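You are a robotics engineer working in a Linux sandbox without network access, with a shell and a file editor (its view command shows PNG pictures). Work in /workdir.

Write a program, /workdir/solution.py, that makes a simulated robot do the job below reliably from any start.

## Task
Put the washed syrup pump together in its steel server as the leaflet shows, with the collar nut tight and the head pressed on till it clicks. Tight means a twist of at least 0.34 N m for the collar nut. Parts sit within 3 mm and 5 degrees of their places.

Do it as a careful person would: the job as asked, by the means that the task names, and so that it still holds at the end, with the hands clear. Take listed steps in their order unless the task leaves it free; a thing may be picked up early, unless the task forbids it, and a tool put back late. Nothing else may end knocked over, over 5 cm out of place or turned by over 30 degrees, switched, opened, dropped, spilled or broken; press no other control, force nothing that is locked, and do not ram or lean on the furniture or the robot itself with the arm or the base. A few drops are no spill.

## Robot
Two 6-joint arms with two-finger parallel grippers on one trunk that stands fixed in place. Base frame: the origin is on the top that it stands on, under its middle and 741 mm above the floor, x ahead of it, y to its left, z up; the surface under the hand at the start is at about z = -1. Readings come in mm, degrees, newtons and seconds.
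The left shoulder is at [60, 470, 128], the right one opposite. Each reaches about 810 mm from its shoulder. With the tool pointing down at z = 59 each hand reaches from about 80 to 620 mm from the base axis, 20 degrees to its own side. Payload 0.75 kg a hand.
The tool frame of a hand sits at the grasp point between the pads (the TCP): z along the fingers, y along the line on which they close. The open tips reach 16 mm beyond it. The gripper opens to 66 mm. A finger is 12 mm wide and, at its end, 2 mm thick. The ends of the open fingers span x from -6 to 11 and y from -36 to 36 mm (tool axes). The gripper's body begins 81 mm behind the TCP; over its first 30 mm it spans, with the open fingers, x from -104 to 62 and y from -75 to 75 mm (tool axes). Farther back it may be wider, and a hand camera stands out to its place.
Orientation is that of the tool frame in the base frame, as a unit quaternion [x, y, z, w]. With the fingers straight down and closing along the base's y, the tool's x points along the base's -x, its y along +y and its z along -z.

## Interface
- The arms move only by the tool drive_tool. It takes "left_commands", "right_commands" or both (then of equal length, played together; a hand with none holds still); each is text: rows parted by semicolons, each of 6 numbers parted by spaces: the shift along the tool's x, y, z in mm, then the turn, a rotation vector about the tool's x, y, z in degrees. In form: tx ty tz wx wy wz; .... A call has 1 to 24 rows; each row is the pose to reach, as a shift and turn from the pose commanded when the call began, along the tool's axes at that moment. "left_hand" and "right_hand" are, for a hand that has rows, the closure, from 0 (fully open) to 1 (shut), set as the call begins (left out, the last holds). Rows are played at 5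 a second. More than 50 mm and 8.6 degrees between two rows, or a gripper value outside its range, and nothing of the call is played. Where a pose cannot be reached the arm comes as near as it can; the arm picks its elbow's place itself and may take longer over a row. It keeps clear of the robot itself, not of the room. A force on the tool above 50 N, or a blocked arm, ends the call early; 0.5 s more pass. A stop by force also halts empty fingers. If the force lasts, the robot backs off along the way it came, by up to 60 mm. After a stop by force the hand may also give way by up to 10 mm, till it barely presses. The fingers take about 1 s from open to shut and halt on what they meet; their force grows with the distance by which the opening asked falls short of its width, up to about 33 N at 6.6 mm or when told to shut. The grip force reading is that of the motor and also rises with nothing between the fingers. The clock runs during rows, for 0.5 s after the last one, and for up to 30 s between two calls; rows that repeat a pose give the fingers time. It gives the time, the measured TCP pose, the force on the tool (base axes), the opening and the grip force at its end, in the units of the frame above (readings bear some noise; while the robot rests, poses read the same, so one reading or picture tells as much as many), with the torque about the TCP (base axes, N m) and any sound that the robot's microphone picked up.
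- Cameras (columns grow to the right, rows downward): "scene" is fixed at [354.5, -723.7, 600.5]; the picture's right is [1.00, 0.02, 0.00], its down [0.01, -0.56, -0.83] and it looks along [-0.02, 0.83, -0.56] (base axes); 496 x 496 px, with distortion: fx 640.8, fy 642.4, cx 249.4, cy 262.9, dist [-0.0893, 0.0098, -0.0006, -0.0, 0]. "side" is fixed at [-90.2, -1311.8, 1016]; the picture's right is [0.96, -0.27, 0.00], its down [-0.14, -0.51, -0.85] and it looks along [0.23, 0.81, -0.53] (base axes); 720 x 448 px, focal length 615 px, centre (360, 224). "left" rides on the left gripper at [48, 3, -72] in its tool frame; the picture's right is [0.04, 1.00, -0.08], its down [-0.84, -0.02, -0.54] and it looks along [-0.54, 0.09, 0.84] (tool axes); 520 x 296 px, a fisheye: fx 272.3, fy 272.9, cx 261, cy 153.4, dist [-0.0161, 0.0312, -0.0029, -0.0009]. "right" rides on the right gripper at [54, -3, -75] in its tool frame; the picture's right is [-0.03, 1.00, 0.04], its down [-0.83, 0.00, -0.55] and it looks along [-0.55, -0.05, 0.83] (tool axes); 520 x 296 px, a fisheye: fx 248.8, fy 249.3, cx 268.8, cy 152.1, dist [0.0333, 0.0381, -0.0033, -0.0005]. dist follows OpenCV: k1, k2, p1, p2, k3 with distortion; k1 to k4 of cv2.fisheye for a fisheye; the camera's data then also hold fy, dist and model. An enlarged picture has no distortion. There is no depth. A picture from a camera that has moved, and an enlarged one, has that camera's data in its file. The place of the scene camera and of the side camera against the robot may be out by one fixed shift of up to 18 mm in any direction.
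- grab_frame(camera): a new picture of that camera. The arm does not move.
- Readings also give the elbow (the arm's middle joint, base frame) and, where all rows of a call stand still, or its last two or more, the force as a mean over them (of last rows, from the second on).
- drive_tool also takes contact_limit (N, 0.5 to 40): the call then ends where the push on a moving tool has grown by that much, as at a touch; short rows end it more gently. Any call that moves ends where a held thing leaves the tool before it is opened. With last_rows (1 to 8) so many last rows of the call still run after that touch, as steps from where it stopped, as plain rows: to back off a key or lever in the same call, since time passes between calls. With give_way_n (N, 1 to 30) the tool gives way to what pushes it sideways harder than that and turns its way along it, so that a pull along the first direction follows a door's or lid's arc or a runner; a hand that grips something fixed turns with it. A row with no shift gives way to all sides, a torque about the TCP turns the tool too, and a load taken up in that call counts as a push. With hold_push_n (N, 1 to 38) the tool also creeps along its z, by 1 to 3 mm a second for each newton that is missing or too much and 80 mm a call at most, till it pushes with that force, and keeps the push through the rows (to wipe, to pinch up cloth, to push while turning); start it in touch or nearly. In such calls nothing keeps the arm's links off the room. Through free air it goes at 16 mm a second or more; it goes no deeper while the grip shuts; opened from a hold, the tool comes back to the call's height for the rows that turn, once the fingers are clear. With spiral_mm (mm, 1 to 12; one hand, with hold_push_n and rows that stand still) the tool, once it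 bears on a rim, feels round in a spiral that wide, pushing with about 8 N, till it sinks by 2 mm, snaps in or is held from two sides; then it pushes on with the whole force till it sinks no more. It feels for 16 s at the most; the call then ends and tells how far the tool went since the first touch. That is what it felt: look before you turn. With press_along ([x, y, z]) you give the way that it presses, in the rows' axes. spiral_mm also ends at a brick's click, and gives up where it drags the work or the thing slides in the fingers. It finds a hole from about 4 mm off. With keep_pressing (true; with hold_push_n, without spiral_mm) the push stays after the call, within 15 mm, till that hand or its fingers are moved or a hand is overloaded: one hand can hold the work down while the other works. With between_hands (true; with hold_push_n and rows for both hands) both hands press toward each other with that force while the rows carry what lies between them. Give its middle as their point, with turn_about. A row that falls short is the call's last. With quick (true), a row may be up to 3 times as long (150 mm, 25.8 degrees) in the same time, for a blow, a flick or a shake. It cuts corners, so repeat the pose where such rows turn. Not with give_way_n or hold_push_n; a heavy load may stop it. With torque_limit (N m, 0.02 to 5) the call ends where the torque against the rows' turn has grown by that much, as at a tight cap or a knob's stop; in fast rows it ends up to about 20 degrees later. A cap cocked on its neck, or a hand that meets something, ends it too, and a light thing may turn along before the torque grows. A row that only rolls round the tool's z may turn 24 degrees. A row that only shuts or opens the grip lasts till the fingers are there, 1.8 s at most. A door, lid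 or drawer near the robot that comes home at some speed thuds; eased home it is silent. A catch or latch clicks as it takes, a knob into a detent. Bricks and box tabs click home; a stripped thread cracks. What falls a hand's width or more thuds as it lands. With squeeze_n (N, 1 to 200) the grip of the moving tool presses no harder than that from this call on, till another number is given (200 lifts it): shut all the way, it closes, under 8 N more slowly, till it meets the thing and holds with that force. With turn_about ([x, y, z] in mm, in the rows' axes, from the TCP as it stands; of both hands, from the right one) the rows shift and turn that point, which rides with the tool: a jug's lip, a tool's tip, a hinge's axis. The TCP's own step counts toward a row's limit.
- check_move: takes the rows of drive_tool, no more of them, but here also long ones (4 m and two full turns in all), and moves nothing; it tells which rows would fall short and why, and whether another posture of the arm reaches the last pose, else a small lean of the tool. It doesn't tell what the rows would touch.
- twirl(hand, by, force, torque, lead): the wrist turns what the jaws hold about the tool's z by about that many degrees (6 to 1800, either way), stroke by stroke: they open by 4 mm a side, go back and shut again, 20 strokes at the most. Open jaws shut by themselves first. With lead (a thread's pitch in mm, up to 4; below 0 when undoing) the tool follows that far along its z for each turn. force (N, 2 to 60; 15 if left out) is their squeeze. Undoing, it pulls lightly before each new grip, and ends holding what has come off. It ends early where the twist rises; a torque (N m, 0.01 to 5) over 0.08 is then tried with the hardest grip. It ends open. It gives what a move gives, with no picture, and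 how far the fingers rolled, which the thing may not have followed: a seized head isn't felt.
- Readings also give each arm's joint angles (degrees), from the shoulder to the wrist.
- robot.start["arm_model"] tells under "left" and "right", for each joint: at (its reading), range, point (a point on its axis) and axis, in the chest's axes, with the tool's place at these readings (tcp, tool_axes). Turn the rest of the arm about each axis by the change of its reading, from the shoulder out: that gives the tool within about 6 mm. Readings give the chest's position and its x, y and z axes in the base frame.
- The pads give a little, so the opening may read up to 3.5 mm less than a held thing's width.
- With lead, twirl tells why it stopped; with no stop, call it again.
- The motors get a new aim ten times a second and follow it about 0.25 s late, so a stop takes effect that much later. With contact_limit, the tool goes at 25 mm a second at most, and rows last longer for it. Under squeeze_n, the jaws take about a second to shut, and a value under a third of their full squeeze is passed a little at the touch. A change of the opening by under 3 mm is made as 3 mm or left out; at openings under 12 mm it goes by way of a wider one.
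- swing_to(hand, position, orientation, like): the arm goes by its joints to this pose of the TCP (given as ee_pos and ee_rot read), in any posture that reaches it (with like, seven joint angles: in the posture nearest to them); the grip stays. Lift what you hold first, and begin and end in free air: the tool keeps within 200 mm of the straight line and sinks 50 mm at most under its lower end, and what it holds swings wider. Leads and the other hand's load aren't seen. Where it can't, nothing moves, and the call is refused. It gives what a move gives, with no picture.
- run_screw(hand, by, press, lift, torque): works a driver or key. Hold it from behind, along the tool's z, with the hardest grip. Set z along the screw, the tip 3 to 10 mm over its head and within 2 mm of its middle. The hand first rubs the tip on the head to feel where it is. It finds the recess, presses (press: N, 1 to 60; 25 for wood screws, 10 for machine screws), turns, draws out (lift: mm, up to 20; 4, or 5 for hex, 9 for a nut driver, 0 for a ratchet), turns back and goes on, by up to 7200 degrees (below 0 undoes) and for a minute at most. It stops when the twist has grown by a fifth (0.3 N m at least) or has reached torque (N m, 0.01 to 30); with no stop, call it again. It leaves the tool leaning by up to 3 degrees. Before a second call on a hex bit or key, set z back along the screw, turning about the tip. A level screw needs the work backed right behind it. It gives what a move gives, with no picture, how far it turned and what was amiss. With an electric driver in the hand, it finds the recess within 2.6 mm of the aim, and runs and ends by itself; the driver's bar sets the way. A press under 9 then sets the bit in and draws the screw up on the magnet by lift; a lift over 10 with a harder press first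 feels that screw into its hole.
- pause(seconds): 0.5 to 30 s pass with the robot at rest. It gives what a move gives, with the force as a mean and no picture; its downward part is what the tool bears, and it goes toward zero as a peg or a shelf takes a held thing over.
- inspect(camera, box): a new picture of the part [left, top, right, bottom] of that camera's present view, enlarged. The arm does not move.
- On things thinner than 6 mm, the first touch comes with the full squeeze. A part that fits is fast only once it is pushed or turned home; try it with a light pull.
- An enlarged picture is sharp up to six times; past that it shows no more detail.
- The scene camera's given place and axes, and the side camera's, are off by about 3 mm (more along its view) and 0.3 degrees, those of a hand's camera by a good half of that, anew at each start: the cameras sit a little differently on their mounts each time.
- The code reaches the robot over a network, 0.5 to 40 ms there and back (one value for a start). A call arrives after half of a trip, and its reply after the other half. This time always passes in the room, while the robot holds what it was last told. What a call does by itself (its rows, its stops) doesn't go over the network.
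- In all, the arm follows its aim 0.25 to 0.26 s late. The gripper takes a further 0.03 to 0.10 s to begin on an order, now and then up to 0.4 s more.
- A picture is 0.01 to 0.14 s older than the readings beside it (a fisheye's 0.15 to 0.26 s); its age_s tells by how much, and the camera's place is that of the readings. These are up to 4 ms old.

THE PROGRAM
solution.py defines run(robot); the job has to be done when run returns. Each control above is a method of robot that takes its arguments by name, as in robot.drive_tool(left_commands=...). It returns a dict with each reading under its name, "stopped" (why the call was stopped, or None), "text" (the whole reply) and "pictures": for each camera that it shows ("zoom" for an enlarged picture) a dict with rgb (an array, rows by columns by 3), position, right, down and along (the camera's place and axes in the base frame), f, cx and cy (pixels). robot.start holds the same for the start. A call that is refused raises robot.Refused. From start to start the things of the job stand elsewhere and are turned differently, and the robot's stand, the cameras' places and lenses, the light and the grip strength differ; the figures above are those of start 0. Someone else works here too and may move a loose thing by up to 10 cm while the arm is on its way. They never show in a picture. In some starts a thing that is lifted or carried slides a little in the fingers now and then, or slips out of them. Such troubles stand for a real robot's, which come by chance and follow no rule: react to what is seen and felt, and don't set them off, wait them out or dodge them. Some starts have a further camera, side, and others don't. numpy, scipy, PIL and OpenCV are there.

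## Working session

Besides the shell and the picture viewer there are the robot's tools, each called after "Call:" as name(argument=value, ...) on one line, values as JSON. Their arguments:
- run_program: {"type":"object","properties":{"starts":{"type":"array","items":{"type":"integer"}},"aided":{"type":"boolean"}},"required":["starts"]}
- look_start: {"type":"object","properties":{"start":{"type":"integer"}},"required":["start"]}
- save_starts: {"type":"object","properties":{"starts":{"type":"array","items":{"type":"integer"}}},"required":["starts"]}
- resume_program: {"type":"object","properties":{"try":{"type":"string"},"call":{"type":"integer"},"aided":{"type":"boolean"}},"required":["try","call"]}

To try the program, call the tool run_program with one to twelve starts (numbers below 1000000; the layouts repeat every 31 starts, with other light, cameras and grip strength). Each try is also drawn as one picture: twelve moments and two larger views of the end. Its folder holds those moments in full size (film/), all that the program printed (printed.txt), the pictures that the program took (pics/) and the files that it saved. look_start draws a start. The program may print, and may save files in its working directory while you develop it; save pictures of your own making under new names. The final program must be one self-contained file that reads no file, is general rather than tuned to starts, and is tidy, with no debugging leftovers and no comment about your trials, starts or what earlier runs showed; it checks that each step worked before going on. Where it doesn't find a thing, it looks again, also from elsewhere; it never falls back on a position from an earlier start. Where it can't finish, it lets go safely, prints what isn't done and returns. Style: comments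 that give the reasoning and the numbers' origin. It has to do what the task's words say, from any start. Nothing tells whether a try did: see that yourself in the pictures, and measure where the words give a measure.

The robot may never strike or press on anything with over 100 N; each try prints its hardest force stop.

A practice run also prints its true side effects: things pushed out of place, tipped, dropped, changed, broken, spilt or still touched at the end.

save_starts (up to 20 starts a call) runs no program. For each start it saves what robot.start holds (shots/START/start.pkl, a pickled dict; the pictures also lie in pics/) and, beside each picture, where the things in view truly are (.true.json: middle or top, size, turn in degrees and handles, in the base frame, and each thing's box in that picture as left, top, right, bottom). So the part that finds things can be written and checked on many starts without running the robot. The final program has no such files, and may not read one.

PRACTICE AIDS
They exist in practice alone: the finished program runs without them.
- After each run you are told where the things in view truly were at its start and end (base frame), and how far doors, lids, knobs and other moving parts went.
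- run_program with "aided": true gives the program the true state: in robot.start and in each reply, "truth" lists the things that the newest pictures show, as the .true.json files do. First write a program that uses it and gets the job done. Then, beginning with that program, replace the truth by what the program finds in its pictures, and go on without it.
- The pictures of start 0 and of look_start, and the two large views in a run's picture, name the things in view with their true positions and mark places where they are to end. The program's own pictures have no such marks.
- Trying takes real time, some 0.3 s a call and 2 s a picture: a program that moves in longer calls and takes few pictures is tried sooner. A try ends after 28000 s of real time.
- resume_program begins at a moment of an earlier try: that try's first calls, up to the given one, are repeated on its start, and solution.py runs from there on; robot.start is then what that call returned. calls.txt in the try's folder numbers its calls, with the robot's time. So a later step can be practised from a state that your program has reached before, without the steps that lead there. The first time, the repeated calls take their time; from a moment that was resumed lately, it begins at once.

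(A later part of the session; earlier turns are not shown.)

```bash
        self.share, self.samples, self.surprise = share, samples, surprise
        self.state, self.spread = state, spread

    def __bool__(self):
        # Among the leaflet's print a wrong outline still meets edges with a third of its samples.
        return bool(self.samples >= 20 and self.share >= 0.45 and self.surprise < 5)


class Scene:
    """An extended Kalman filter over small corrections to all poses."""

    # Standard deviations. Those of the cameras and arms follow the task's description.
    ARM_DOUBT = {"joints": [0.8, 1, 1, 3, 3, 3], "sag": [0.8] * 3, "base": [7] * 3 + [0.4] * 3,
                 "tip": [2.5] * 3, "local": [0.7] * 3 + [0.15] * 3, "mount": [1.3] * 3 + [0.2] * 3}
    LOCAL_RANGE = 150.0   # travel after which the unexplained rest of an arm's error is new

    def __init__(self, start):
        doubts = {"scale": [0.025], "table": [6.0], "scene": [9] * 3 + [0.3] * 3, "side": [9] * 3 + [0.3] * 3}
        doubts.update({(hand, key): doubt for hand in HANDS for key, doubt in self.ARM_DOUBT.items()})
        doubts.update({name: [0] * 6 for name in PARTS})
        ends = np.cumsum([len(doubt) for doubt in doubts.values()])
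        self.slot = {key: np.arange(end - len(doubt), end) for (key, doubt), end in zip(doubts.items(), ends)}
        self.state = np.zeros(ends[-1])
        self.state[self.slot["scale"]], self.state[self.slot["table"]] = 0.985, -4.0
        self.spread = np.diag(np.concatenate(list(doubts.values())) ** 2.0)
        self.parent, self.nominal = {}, {}   # a part rests on "table", on a part, or is in a hand
        self.q = {hand: joints_for(hand, read_pose(start, hand)) for hand in HANDS}
        self.opening = {hand: start[hand + "_opening"] for hand in HANDS}
        self.mount = {hand: inverse(read_pose(start, hand)) @ Picture(hand, start["pictures"][hand]).given
                      for hand in HANDS}
        self.random = np.random.default_rng(0)

    # ----- poses -----

    def value(self, key, state=None):
        return (self.state if state is None else state)[self.slot[key]]

    @property
    def scale(self):
        return self.value("scale")[0]

    @property
    def table(self):
        return self.value("table")[0]

    def tool(self, hand, q=None, state=None):
        """Where the tool truly is when the motors read q."""
        q = self.q[hand] if q is None else q
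        joints, sag, base, tip, local = (self.value((hand, key), state)
                                         for key in ("joints", "sag", "base", "tip", "local"))
        true = q + joints
        levers = np.sin(np.radians([q[1] + UPPER_ARM_SKEW, q[1] + q[2], q[1] + q[2] + q[4]]))
        true[[1, 2, 4]] += sag * levers
        foot = frame(position=SHOULDER[hand])
        return nudged(nudged(foot, base) @ inverse(foot) @ forward(hand, true) @ frame(position=tip), local)

    def joints_at(self, hand, pose):
        """The motor readings at which the tool is truly at the pose."""
        read = pose
        for _ in range(3):
            q = joints_for(hand, read)
            read = forward(hand, q) @ inverse(self.tool(hand, q)) @ pose
        return joints_for(hand, read)

    def eye(self, picture, state=None):
        if picture.camera in HANDS:
            mount = nudged(self.mount[picture.camera], self.value((picture.camera, "mount"), state))
            return self.tool(picture.camera, state=state) @ mount
        return nudged(picture.given, self.value(picture.camera, state))

    def relative(self, name, state=None):
        """A part's pose on its parent."""
        return nudged(self.nominal[name], self.value(name, state))

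    def pose(self, name, state=None):
        if name in HANDS:
            return self.tool(name, state=state)
        pose, parent = self.relative(name, state), self.parent[name]
        if parent == "table":
            return shifted(pose, self.value("table", state) * UP)
        if parent not in HANDS:
            pose[:3, 3] *= self.value("scale", state)
        return self.pose(parent, state) @ pose

    def points(self, name, points):
        return apply(self.pose(name), self.scale * np.asarray(points, float))

    def held_by(self, hand):
        return next((name for name, parent in self.parent.items() if parent == hand), None)

    # ----- changes -----

    def put(self, name, parent, pose, doubt, pivot=(0, 0, 0)):
        """Place a part anew. Its doubts are shifts and turns about the pivot, in the parent's axes."""
        slot = self.slot[name]
        self.parent[name], self.nominal[name] = parent, pose
        self.state[slot] = self.spread[slot, :] = self.spread[:, slot] = 0
        self.loosen(name, doubt, pivot)

    def loosen(self, name, doubt, pivot=(0, 0, 0)):
        modes = np.eye(6)
        lever = self.relative(name)[:3, :3] @ -np.asarray(pivot, float)
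        modes[:3, 3:] = np.radians(np.cross(np.eye(3), lever).T)
        modes = modes * doubt
        if not shape_of(name).period:   # a round part's turn about its axis cannot be seen
            axis = self.relative(name)[:3, 2]
            modes[3:] -= np.outer(axis, axis @ modes[3:])
        self.spread[np.ix_(self.slot[name], self.slot[name])] += modes @ modes.T

    def forget(self, name):
        self.parent.pop(name, None)

    def moved(self, hand, q):
        """Take a new reading. The farther the arm went, the less its local error is known."""
        step = step_between(forward(hand, self.q[hand]), forward(hand, q))
        kept = np.exp(-(norm(step[:3]) + 2 * norm(step[3:]) + 0.3) / self.LOCAL_RANGE)
        slot = self.slot[hand, "local"]
        self.state[slot] *= kept
        self.spread[slot, :] *= kept
        self.spread[:, slot] *= kept
        self.spread[slot, slot] += (1 - kept ** 2) * np.square(self.ARM_DOUBT["local"])
        self.q[hand] = q

    # ----- pictures -----

    def in_camera(self, picture, name, state):
        """Pose in the camera's frame and scale of a part, or of a hand's fingers."""
        scale = 1.0 if name in HANDS else self.value("scale", state)[0]
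        return inverse(self.eye(picture, state)) @ self.pose(name, state), scale

    def sensitivity(self, picture, name):
        """How that pose (6 rows) and scale (1 row) change with the state."""
        owners, link = {"scale", "table", picture.camera}, name
        while link is not None:
            owners.add(link)
            link = self.parent.get(link)
        pose, scale = self.in_camera(picture, name, self.state)
        rows = np.zeros((7, len(self.state)))
        for key, slot in self.slot.items():
            if (key[0] if isinstance(key, tuple) else key) in owners:
                for index in slot:
                    state = self.state.copy()
                    state[index] += 1e-3
                    other, other_scale = self.in_camera(picture, name, state)
                    rows[:, index] = np.r_[step_between(pose, other), other_scale / scale - 1] / 1e-3
        return rows

    def hidden(self, picture, points, but=(), state=None):
        """Whether other parts or the camera's own fingers stand before points in the base frame."""
        eye = self.eye(picture, state)[:3, 3]
        hidden = np.zeros(len(points), bool)
        for other in self.parent:
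            if other not in but:
                back = inverse(self.pose(other, state))
                hidden |= shape_of(other).hides(apply(back, eye) / self.scale,
                                                apply(back, points) / self.scale, Shape.SKIN)
        if picture.camera in HANDS and picture.camera not in but:
            back = inverse(self.tool(picture.camera, state=state))
            hidden |= fingers_hide(apply(back, eye), apply(back, points), self.opening[picture.camera])
        return hidden

    def samples(self, picture, name, state):
        """The visible edge samples in the camera's frame: origin, points, normals, curve numbers."""
        pose, scale = self.in_camera(picture, name, state)
        if name in HANDS:
            points, tangents, curves = finger_edges(self.opening[name])
        else:
            points, tangents, curves = shape_of(name).edges(inverse(pose)[:3, 3] / scale)
        points = apply(pose, scale * points)
        seen = picture.holds(picture.project(points))
        seen[seen] = ~self.hidden(picture, apply(self.eye(picture, state), points[seen]), (name,), state)
        points = points[seen]
        return pose[:3, 3], points, picture.normals(points, tangents[seen] @ pose[:3, :3].T), curves[seen]

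    def coarse_step(self, picture, origin, points, normals, doubt):
        """The best of many poses drawn from the doubt, narrowed down round by round."""
        pick = self.random.permutation(len(points))[:130]
        points, normals = points[pick], normals[pick]
        values, vectors = np.linalg.eigh(doubt)
        root = vectors * np.sqrt(np.maximum(values, 0))
        # Order the modes by how far they move the outline, in pixels.
        _, reach, modes = np.linalg.svd(pixel_rates(picture, origin, points).reshape(-1, 7) @ root,
                                        full_matrices=False)
        reach, root = reach / np.sqrt(len(points)), root @ modes.T
        if reach[0] < 0.8:
            return np.zeros(7)
        tolerance = max(2.0, reach[0] / 6)
        draws = 1.4 * self.random.standard_normal((int(np.clip(150 * reach[0], 600, 5000)), 7))
        for _ in range(int(np.log(tolerance / 1.5) / np.log(1.5)) + 3):
            steps = draws @ root.T
            turns = Rotation.from_rotvec(steps[:, 3:6], degrees=True).as_matrix() * (1 + steps[:, 6, None, None])
            pixels = picture.project((points - origin) @ turns.transpose(0, 2, 1) + origin + steps[:, None, :3])
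            score = (np.exp(-0.5 * (picture.edge_distance(pixels, normals) / tolerance) ** 2).mean(axis=1)
                     - 0.004 * (draws ** 2).sum(axis=1))
            best = draws[np.argsort(-score)[:60]]
            jitter = np.minimum(0.5, 0.8 * tolerance / (reach + 1e-9))
            draws = np.vstack([best, best.repeat(20, axis=0) + jitter * self.random.standard_normal((1200, 7))])
            tolerance = max(1.3, tolerance / 1.5)
        return root @ best[0]

    def fit(self, picture, name):
        """Lay a part's outline on the picture, without changing the filter yet."""
        origin, points, normals, _ = self.samples(picture, name, self.state)
        if len(points) < 20:
            return Fit()
        rows = self.sensitivity(picture, name)
        cross = self.spread @ rows.T
        doubt = rows @ cross
        units = np.array([1, 1, 1, 1, 1, 1, 0.01])
        weight = np.linalg.inv(doubt + np.diag(1e-6 * units ** 2))
        state = self.state + cross @ weight @ self.coarse_step(picture, origin, points, normals, doubt)
        for reach in (4.0, 3.0, 2.5, 2.0, 2.0):
            origin, points, normals, curves = self.samples(picture, name, state)
            if len(points) < 20:
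                return Fit()
            offsets, found = picture.nearest_edge(picture.project(points), normals, reach)
            rates = np.einsum("ni,nik->nk", normals, pixel_rates(picture, origin, points))
            # A curve errs as a whole (0.4 px of blur, 0.12 mm of shape), so however many samples
            # it has, it counts as six at most.
            noise = np.hypot(0.4, 0.12 * picture.data["f"] / points[:, 2])
            weights = found * np.minimum(1, 6 / np.bincount(curves)[curves]) / noise ** 2
            weights = weights / (1 + (2.5 * offsets / reach) ** 2)
            information = rates.T @ (weights[:, None] * rates)
            gain = cross @ np.linalg.inv(np.eye(7) + information @ doubt)
            state = self.state + gain @ (rates.T @ (weights * offsets) + information @ rows @ (state - self.state))
        step = rows @ (state - self.state)
        spread = self.spread - gain @ information @ cross.T
        return Fit(np.mean(found & (abs(offsets) < 1.3)), len(points), np.sqrt(step @ weight @ step),
                   state, (spread + spread.T) / 2)

    def see(self, picture, name):
        """Fit a part and, if its outline is there, learn from it."""
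        fit = self.fit(picture, name)
        if fit:
            self.state, self.spread = fit.state, fit.spread
        return fit


def pixel_rates(picture, origin, points):
    """Pixel motion of points per mm of shift, degree of turn and unit of growth about the origin."""
    arms = points - origin
    motions = [*np.eye(3), *(np.radians(np.cross(axis, arms)) for axis in np.eye(3)), arms]
    pixels = picture.project(points)
    return np.stack([(picture.project(points + 1e-3 * motion) - pixels) / 1e-3 for motion in motions], -1)
E
cat > build.py <<'E'
import glob,sys
def core(): return ''.join(open(f).read() for f in sorted(glob.glob('/workdir/src/p*.py')))
open('/workdir/core.py','w').write(core())
if len(sys.argv)>1:
    tail='' if sys.argv[1]=='final' else '\n\n'+open('/workdir/devtail.py').read()+'\n'+open(sys.argv[1]).read()
    open('/workdir/solution.py','w').write(core()+tail)
E
cat > dv.py <<'E'
from core import *
import pickle,json,time
from mont import mont
np.set_printoptions(precision=2,suppress=True,linewidth=200)
NAME={'syrup server':'server','server lid':'lid','pump cylinder':'cylinder','pump spring':'spring','pump plunger':'plunger','collar nut':'nut','portion ring':'ring','pump head':'head'}
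def true_parts(things):
    out={};s=[t['size'][0]/93.3 if 0 else t['size'][1]/93.3 for t in things if t['name']=='pump head'];s=s[0] if s else 1
    balls=['inlet ball','outlet ball']
    for t in things:
        n=NAME.get(t['name']) or (balls.pop(0) if t['name']=='valve ball' and balls else None)
        if not n: continue
        c=np.array(t['centre'],float);yaw=t['yaw']
        if n=='head': c=c+rot_z(yaw)@[0,24*s,0];yaw-=90
        out[n]=(c[0],c[1],yaw,t['foot_top_z'][0],t['tilt'])
    return out
def start_truth(st):
    th={}
    for c in('scene','side','left','right'):
        try:
            for t in json.load(open(f'/workdir/shots/{st}/pics/000_{c}.true.json'))['things']: th[(t['name'],tuple(t['centre']))]=t
        except FileNotFoundError: pass
    return list(th.values())
def draw(sc,pic,names,k=1,im=None):
    im=cv2.resize(pic.rgb,None,fx=k,fy=k,interpolation=cv2.INTER_CUBIC) if im is None else im
    for n in names:
        o,P,N,c=sc.samples(pic,n,sc.state)
        if not len(P): continue
        u=pic.project(P);d,f=pic.nearest_edge(u,N,2.0)
        for a,ok in zip(u,f&(abs(d)<1.3)):
            cv2.circle(im,tuple(int(v) for v in np.round(((a+0.5)*k-0.5)*8)),7,(0,255,0) if ok else (255,0,255),-1,cv2.LINE_AA,3)
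    return im
E
cat > t6.py <<'E'
from dv import *
def replay(run,st=0,sc=None,show=None,verbose=True):
    L=pickle.load(open(f'runs/{run}/log.pkl','rb'))
    if sc is None:
        sc=Scene(L[0][1])
        for n,(x,y,yaw,z,t) in true_parts(start_truth(st)).items():
            if n!='spring': sc.put(n,'table',frame(rot_z(yaw),(x,y,0)),[.4,.4,0,0,0,.5])
    out=[]
    for e in L[1:]:
        if e[0] not in('inspect','grab_frame','pleft','pright','fing','fingz') and ':' not in e[0]: continue
        cam=e[2]['camera']
        if cam not in HANDS: continue
        pic=Picture(cam,e[1]['pictures'].get('zoom') or e[1]['pictures'][cam])
        sc.moved(cam,joints_for(cam,pic.given@inverse(sc.mount[cam])));sc.opening[cam]=e[4][cam+'_opening']
        names=[n for n in sc.parent if norm(sc.pose(n)[:3,3]-pic.given[:3,3])<450]
        names.sort(key=lambda n:-len(sc.samples(pic,n,sc.state)[1]))
        t=time.time();r=[(n,sc.see(pic,n)) for n in names]
        if verbose: print(e[0][:12],round(time.time()-t,1),' '.join(f"{n[:4]}:{f.share:.2f}/{f.surprise:.1f}" for n,f in r if f.samples),'s',round(sc.scale,4),round(sc.table,1))
        out.append((e[0],pic,sc.state.copy(),dict(sc.q),dict(sc.opening),[n for n,f in r if f],draw(sc,pic,names+[cam])))
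    return sc,out
if __name__=='__main__':
    sc,out=replay('008_start0')
    mont([o[-1] for o in out if o[0].startswith('obj')],5,size=400)
    print(sc.state[14:74])
E
python3 build.py; python3 t6.py
```

```text
raw:pump cyl 0.3 lid:0.71/1.1 plun:0.80/3.2 cyli:0.85/3.5 inle:0.52/2.2 s 1.0004 -1.9
obj:pump cyl 0.1 cyli:0.82/4.9 lid:1.00/3.8 s 0.9989 -2.1
obj:pump cyl 0.1 cyli:0.69/2.2 s 0.999 -2.3
obj:pump cyl 0.1 cyli:0.84/0.8 s 0.9992 -2.5
raw:pump cyl 0.3 cyli:0.78/2.2 plun:0.85/1.2 inle:0.42/1.6 lid:0.92/3.1 s 1.0006 -4.3
obj:pump cyl 0.1 cyli:0.45/3.7 s 1.0006 -4.3
raw:collar n 0.3 nut:0.97/2.5 ring:0.81/2.1 plun:0.58/1.7 cyli:0.64/2.2 inle:0.59/1.5 s 1.0006 -2.7
obj:collar n 0.1 nut:0.61/2.3 s 1.0007 -2.7
raw:server l 0.4 lid:0.61/3.8 plun:0.65/3.7 inle:0.67/0.1 cyli:0.34/1.0 outl:0.64/1.9 s 1.0022 -5.0
obj:server l 0.2 lid:0.60/4.0 cyli:0.36/2.7 plun:0.69/1.9 inle:0.67/1.7 s 1.0019 -4.8
obj:server l 0.1 lid:0.46/1.3 cyli:0.65/3.1 s 1.0028 -5.1
raw:server l 0.2 lid:0.08/0.6 inle:0.39/4.2 cyli:0.41/4.0 s 1.0028 -5.1
obj:server l 0.2 lid:0.22/5.5 s 1.0028 -5.1
raw:pump plu 0.3 head:0.11/0.7 plun:0.38/4.3 ring:0.12/1.6 outl:0.00/0.0 cyli:0.28/4.6 s 1.0028 -5.1
obj:pump plu 0.2 plun:0.35/2.3 ring:0.15/3.7 outl:0.00/0.0 cyli:0.19/1.2 s 1.0028 -5.1
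obj:pump plu 0.0  s 1.0028 -5.1
obj:pump plu 0.0  s 1.0028 -5.1
raw:pump plu 0.4 cyli:0.72/5.1 plun:0.43/2.5 head:0.05/1.7 lid:0.58/6.4 ring:0.22/2.2 nut:0.31/4.7 inle:0.33/2.8 s 1.0028 -5.1
obj:pump plu 0.2 plun:0.20/1.9 s 1.0028 -5.1
raw:pump hea 0.2 head:0.87/3.5 ring:0.62/3.6 serv:0.82/7.5 cyli:0.73/2.4 s 1.0033 -4.6
obj:pump hea 0.1 head:0.76/2.2 serv:0.53/3.3 s 1.002 -4.4
raw:pump hea 0.3 head:0.39/5.3 plun:0.67/5.6 inle:0.14/3.6 outl:0.62/5.9 s 1.002 -4.4
obj:pump hea 0.2 head:0.27/5.6 outl:0.12/4.6 s 1.002 -4.4
raw:pump spr 0.1 cyli:0.43/5.1 s 1.002 -4.4
obj:pump spr 0.0  s 1.002 -4.4
[-2.39  0.89  0.91  3.6   2.42 -1.74  0.99  0.36  0.08  0.93 -7.92  3.59 -0.9   0.17 -0.45 -1.61  1.55  0.44 -0.   -0.   -0.01 -0.   -0.    0.   -0.31  0.36 -0.13  0.16  0.03  0.    0.26  0.75 -0.06
 -1.64 -0.31  1.87  0.   -0.34 -0.82 -5.01  3.69 -3.01  0.28 -0.03  0.32 -0.9  -2.34 -1.29 -0.11 -0.21 -0.41  0.25 -0.04  0.02 -0.25 -0.68 -0.45  0.05 -0.09 -0.04]
```

View /workdir/m.png

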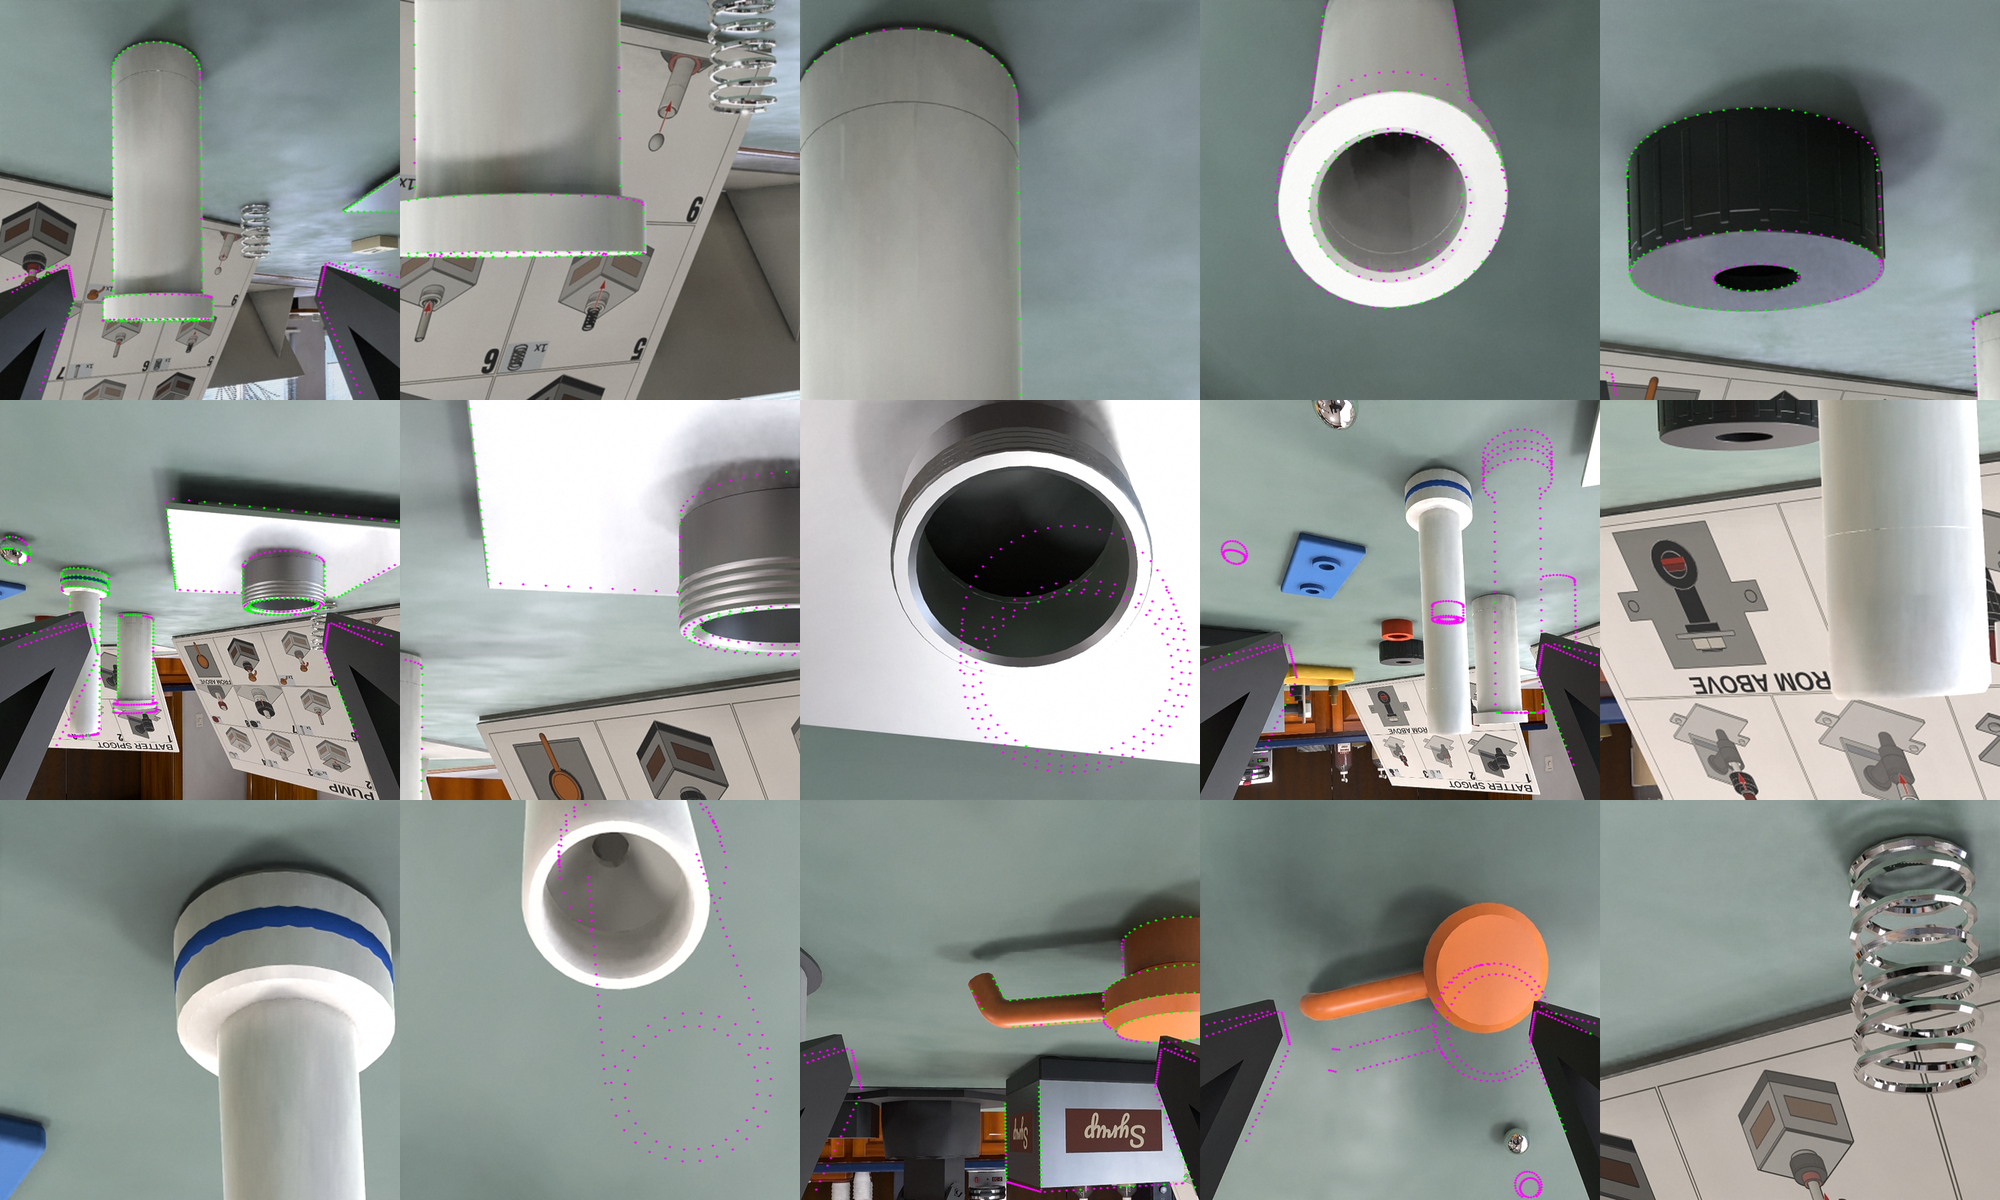

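```bash
cd /workdir && ls -la && wc -l src/*.py && cat src/p1_base.py
```

```text
total 15920
drwxr-xr-x  8 agent agent    4096 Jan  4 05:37 .
drwxr-xr-x 22 root  root     4096 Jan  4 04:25 ..
drwxr-xr-x  2 agent agent    4096 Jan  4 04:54 __pycache__
-rw-r--r--  1 agent agent     340 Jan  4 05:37 build.py
-rw-r--r--  1 agent agent   35729 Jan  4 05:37 core.py
-rw-r--r--  1 agent agent    1577 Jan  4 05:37 dv.py
-rw-r--r--  1 agent agent    2701 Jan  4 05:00 geo.pkl
-rw-r--r--  1 agent agent    4902 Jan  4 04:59 geo0.py
-rw-r--r--  1 agent agent    3814 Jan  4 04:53 lib0.py
-rw-r--r--  1 agent agent 2930215 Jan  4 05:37 m.png
-rw-r--r--  1 agent agent 3206911 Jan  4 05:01 m0.png
-rw-r--r--  1 agent agent 3485025 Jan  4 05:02 m10.png
-rw-r--r--  1 agent agent 3175624 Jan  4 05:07 m2.png
-rw-r--r--  1 agent agent 3100819 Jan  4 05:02 m3.png
-rw-r--r--  1 agent agent     767 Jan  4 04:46 mont.py
drwxr-xr-x  2 agent agent    4096 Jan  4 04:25 pics
-rw-r--r--  1 agent agent  260149 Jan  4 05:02 poses.pkl
drwxr-xr-x 11 agent agent    4096 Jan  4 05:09 runs
drwxr-xr-x 22 agent agent    4096 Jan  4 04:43 shots
-rw-r--r--  1 agent agent    1773 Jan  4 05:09 solution.py
drwxr-xr-x  2 agent agent    4096 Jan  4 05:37 src
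drwxr-xr-x  3 agent agent    4096 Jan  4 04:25 start0
-rw-r--r--  1 agent agent     775 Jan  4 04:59 t1.py
-rw-r--r--  1 agent agent    2063 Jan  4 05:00 t2.py
-rw-r--r--  1 agent agent    3826 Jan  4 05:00 t3.py
-rw-r--r--  1 agent agent    1951 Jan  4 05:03 t4.py
-rw-r--r--  1 agent agent    1844 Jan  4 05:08 t5.py
-rw-r--r--  1 agent agent    1397 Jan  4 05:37 t6.py
  251 src/p1_base.py
  220 src/p2_shapes.py
  262 src/p3_filter.py
  733 total
"""Assemble the syrup pump in its server, in the leaflet's order.

The arms read their pose some millimetres and degrees wrong, while the parts fit with under a
millimetre of play. So one Kalman filter holds the parts' places together with the errors of
arms and cameras, and every picture corrects it by laying the parts' known outlines on the
picture's edges. Moves are planned against that map and servoed joint by joint.

Units are mm, degrees and newtons. A pose is a 4 x 4 matrix in the base frame.
"""
import itertools

import cv2
import numpy as np
from scipy.ndimage import map_coordinates
from scipy.spatial import ConvexHull
from scipy.spatial.transform import Rotation

HANDS = ("left", "right")
UP = np.array([0.0, 0.0, 1.0])
norm = np.linalg.norm


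class Trouble(Exception):
    """A step did not work out. The caller looks again and retries, or gives up."""


# ---------------------------------------------------------------------------------------------
# Geometry
# ---------------------------------------------------------------------------------------------

def rot_y(angle):
    c, s = np.cos(np.radians(angle)), np.sin(np.radians(angle))
    return np.array([[c, 0, s], [0, 1, 0], [-s, 0, c]])


def rot_z(angle):
    c, s = np.cos(np.radians(angle)), np.sin(np.radians(angle))
    return np.array([[c, -s, 0], [s, c, 0], [0, 0, 1]])


def turn(vector):
    """Rotation matrix of a rotation vector."""
    return cv2.Rodrigues(np.radians(np.asarray(vector, float)))[0]


def turn_of(matrix):
    """Rotation vector of a rotation matrix."""
    return np.degrees(Rotation.from_matrix(matrix[:3, :3]).as_rotvec())


def frame(rotation=np.eye(3), position=(0, 0, 0)):
    pose = np.eye(4)
    pose[:3, :3], pose[:3, 3] = rotation, position
    return pose


def inverse(pose):
    return frame(pose[:3, :3].T, -pose[:3, :3].T @ pose[:3, 3])


def apply(pose, points):
    return np.asarray(points, float) @ pose[:3, :3].T + pose[:3, 3]


def shifted(pose, shift):
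    return frame(pose[:3, :3], pose[:3, 3] + shift)


def nudged(pose, step):
    """The pose shifted by step[:3] and turned about its own origin by step[3:6]."""
    return frame(turn(step[3:6]) @ pose[:3, :3], pose[:3, 3] + step[:3])


def step_between(start, end):
    """The step for which nudged(start, step) is end."""
    return np.r_[end[:3, 3] - start[:3, 3], turn_of(end[:3, :3] @ start[:3, :3].T)]


def unit(vectors):
    return vectors / (norm(vectors, axis=-1, keepdims=True) + 1e-12)


def heading(vector):
    return np.degrees(np.arctan2(vector[1], vector[0]))


def wrap(angle, period=360):
    return (angle + period / 2) % period - period / 2


def tilt_of(pose):
    return np.degrees(np.arccos(np.clip(pose[2, 2], -1, 1)))


def circle(radius, z=0.0, count=24):
    angle = np.arange(count) * 2 * np.pi / count
    return np.c_[radius * np.cos(angle), radius * np.sin(angle), np.full(count, z)]


def pointing_down(yaw, lean=0.0):
    """Tool axes with a level closing line. The camera looks toward the heading yaw, and the
    fingers swing that way by lean."""
    return rot_z(yaw) @ rot_y(180 - lean)


# ---------------------------------------------------------------------------------------------
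# Arm kinematics (lengths and ranges as in robot.start["arm_model"])
# ---------------------------------------------------------------------------------------------

SHOULDER = {"left": np.array([60.0, 470.0, 128.0]), "right": np.array([60.0, -470.0, 128.0])}
UPPER_ARM, FOREARM, WRIST_TO_TCP = np.array([60.0, 0.0, 300.0]), 300.0, 199.8
UPPER_ARM_SKEW = np.degrees(np.arctan2(UPPER_ARM[0], UPPER_ARM[2]))
# The ranges, less room for the friction lead. The elbow also keeps off its stretched pose
# (11 degrees) and the wrist off its straight one, where small shifts need large turns.
JOINT_LOW = np.array([-170, -98, 24, -120, 15, -170])
JOINT_HIGH = np.array([170, 65, 165, 120, 121, 170])


def arm_points(hand, q):
    """Elbow, wrist and tool pose at the joint angles q, counted as for the right arm."""
    axes = rot_z(q[0]) @ rot_y(q[1])
    elbow = SHOULDER[hand] + axes @ UPPER_ARM
    axes = axes @ rot_y(q[2])
    wrist = elbow + FOREARM * axes[:, 2]
    axes = axes @ rot_z(q[3]) @ rot_y(q[4]) @ rot_z(q[5])
    return elbow, wrist, frame(axes, wrist + WRIST_TO_TCP * axes[:, 2])


def forward(hand, q):
    return arm_points(hand, q)[2]


def joints_for(hand, pose):
    """Joint angles with the elbow up and the wrist bent down; beyond reach, the stretched arm."""
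    wrist = pose[:3, 3] - WRIST_TO_TCP * pose[:3, 2] - SHOULDER[hand]
    upper = norm(UPPER_ARM)
    cosine = np.clip((wrist @ wrist - upper ** 2 - FOREARM ** 2) / (2 * upper * FOREARM), -1, 1)
    bend = np.arccos(cosine)
    slope = np.arctan2(norm(wrist[:2]), wrist[2]) - np.arctan2(FOREARM * np.sin(bend),
                                                               upper + FOREARM * cosine)
    waist = heading(wrist)
    shoulder, elbow = np.degrees(slope) - UPPER_ARM_SKEW, np.degrees(bend) + UPPER_ARM_SKEW
    rest = (rot_z(waist) @ rot_y(shoulder + elbow)).T @ pose[:3, :3]
    return np.array([waist, shoulder, elbow, heading(rest[:, 2]), tilt_of(rest),
                     heading((-rest[2, 0], rest[2, 1]))])


def in_range(q, spare=0.0):
    return bool(np.all(q > JOINT_LOW + spare) and np.all(q < JOINT_HIGH - spare))


def read_pose(reply, hand):
    return frame(Rotation.from_quat(reply[hand + "_ee_rot"]).as_matrix(), reply[hand + "_ee_pos"])


# ---------------------------------------------------------------------------------------------
# Pictures
# ---------------------------------------------------------------------------------------------

class Picture:
    """One picture with its lens, and its edges sorted by direction."""

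    DIRECTIONS = 8

    def __init__(self, camera, data):
        self.camera, self.data, self.rgb = camera, data, np.asarray(data["rgb"])
        axes = np.array([data["right"], data["down"], data["along"]]).T
        self.given = frame(Rotation.from_matrix(axes).as_matrix(), data["position"])
        self.size = np.array(self.rgb.shape[1::-1])
        # Lifting the dark tones gives the black nut's edges as much weight as the white parts'.
        self.smooth = cv2.GaussianBlur(255 * (self.rgb.astype(np.float32) / 255) ** 0.75, (0, 0), 0.8)
        self._edges = self._distances = None

    def project(self, points):
        """Pixels of points in the camera's frame; those behind it land far outside."""
        x, y, z = np.moveaxis(points, -1, 0)
        data = self.data
        if data.get("model") == "fisheye":
            radius = np.hypot(x, y) + 1e-9
            angle = np.arctan2(radius, z)
            gain = angle * np.polyval([*data["dist"][::-1], 1], np.minimum(angle, 1.4) ** 2) / radius
            a, b = x * gain, y * gain
        else:
            a, b = x / np.maximum(z, 1), y / np.maximum(z, 1)
            if data.get("dist") is not None:
                k1, k2, p1, p2, k3 = data["dist"]
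                r2 = np.minimum(a * a + b * b, 1)
                gain = 1 + r2 * (k1 + r2 * (k2 + r2 * k3))
                a, b = (a * gain + 2 * p1 * a * b + p2 * (r2 + 2 * a * a),
                        b * gain + p1 * (r2 + 2 * b * b) + 2 * p2 * a * b)
        pixels = np.stack([data["f"] * a + data["cx"], data.get("fy", data["f"]) * b + data["cy"]], -1)
        return np.where(z[..., None] > 1, pixels, -1e4)

    def holds(self, pixels, border=3):
        return np.all((pixels >= border) & (pixels <= self.size - 1 - border), axis=-1)

    def lookup(self, layer, pixels):
        """Values of a picture-sized array at the nearest pixels."""
        at = np.clip(np.rint(pixels), 0, self.size - 1).astype(np.int32)
        return layer[at[..., 1], at[..., 0]]

    def normals(self, points, tangents):
        along = self.project(points + 0.05 * tangents) - self.project(points)
        return unit(along[:, ::-1] * (1, -1))

    @property
    def edges(self):
        """Canny edges of the strongest colour channel: mask, direction, least slope that counts."""
        if self._edges is None:
            dx, dy = (cv2.Sobel(self.smooth, cv2.CV_32F, *order) for order in ((1, 0), (0, 1)))
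            channel = np.argmax(dx * dx + dy * dy, axis=2)[..., None]
            dx, dy = (np.take_along_axis(d, channel, 2)[..., 0] for d in (dx, dy))
            # Most of a picture is plain, so a low percentile of the slope measures its grain.
            least = max(14.0, 2.6 * np.percentile(np.hypot(dx, dy), 25))
            mask = cv2.Canny(dx.astype(np.int16), dy.astype(np.int16), least, 2 * least, L2gradient=True)
            self._edges = mask > 0, np.degrees(np.arctan2(dy, dx)), least / 8   # Sobel's gain is 8
        return self._edges

    def edge_distance(self, pixels, normals):
        """Distance from each pixel to the nearest edge that runs about the same way."""
        sector = 180 / self.DIRECTIONS
        if self._distances is None:
            mask, direction, _ = self.edges
            self._distances = np.stack([
                cv2.distanceTransform(np.uint8(~(mask & (abs(wrap(direction - k * sector, 180)) < sector))),
                                      cv2.DIST_L2, 3) for k in range(self.DIRECTIONS)], -1)
        layer = np.rint(heading(normals.T) / sector).astype(int) % self.DIRECTIONS
        at = np.clip(np.rint(pixels), 0, self.size - 1).astype(np.int32)
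        return self._distances[at[..., 1], at[..., 0], layer]

    def nearest_edge(self, pixels, normals, reach):
        """Offset along each normal to the likeliest edge within reach, and whether there is one."""
        offsets = np.arange(-reach - 1.5, reach + 1.51, 0.5)
        line = (pixels[:, None] + offsets[:, None] * normals[:, None]).astype(np.float32)
        side = (normals[:, None, ::-1] * (1, -1)).astype(np.float32)

        def colours(at):
            return cv2.remap(self.smooth, at, None, cv2.INTER_LINEAR, borderMode=cv2.BORDER_REPLICATE)

        before, on, after = colours(line - side), colours(line), colours(line + side)
        mean = (before + on + after) / 3
        slope = abs(mean[:, 4:] - mean[:, :-4]).max(axis=2) / 2
        askew = abs(after - before)[:, 2:-2].max(axis=2) / 2
        offsets, middle = offsets[3:-3], slope[:, 1:-1]
        peak = ((middle > slope[:, :-2]) & (middle >= slope[:, 2:]) & (middle > self.edges[2])
                & (askew[:, 1:-1] < 0.6 * middle))
        merit = peak * middle ** 0.4 * np.exp(-(offsets / reach) ** 2)
        row, best = np.arange(len(pixels)), merit.argmax(axis=1)
        a, b, c = (slope[row, best + k] for k in range(3))
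        fraction = np.clip(0.5 * (a - c) / np.minimum(a - 2 * b + c, -1e-6), -1, 1)
        return offsets[best] + 0.5 * fraction, merit[row, best] > 0
```

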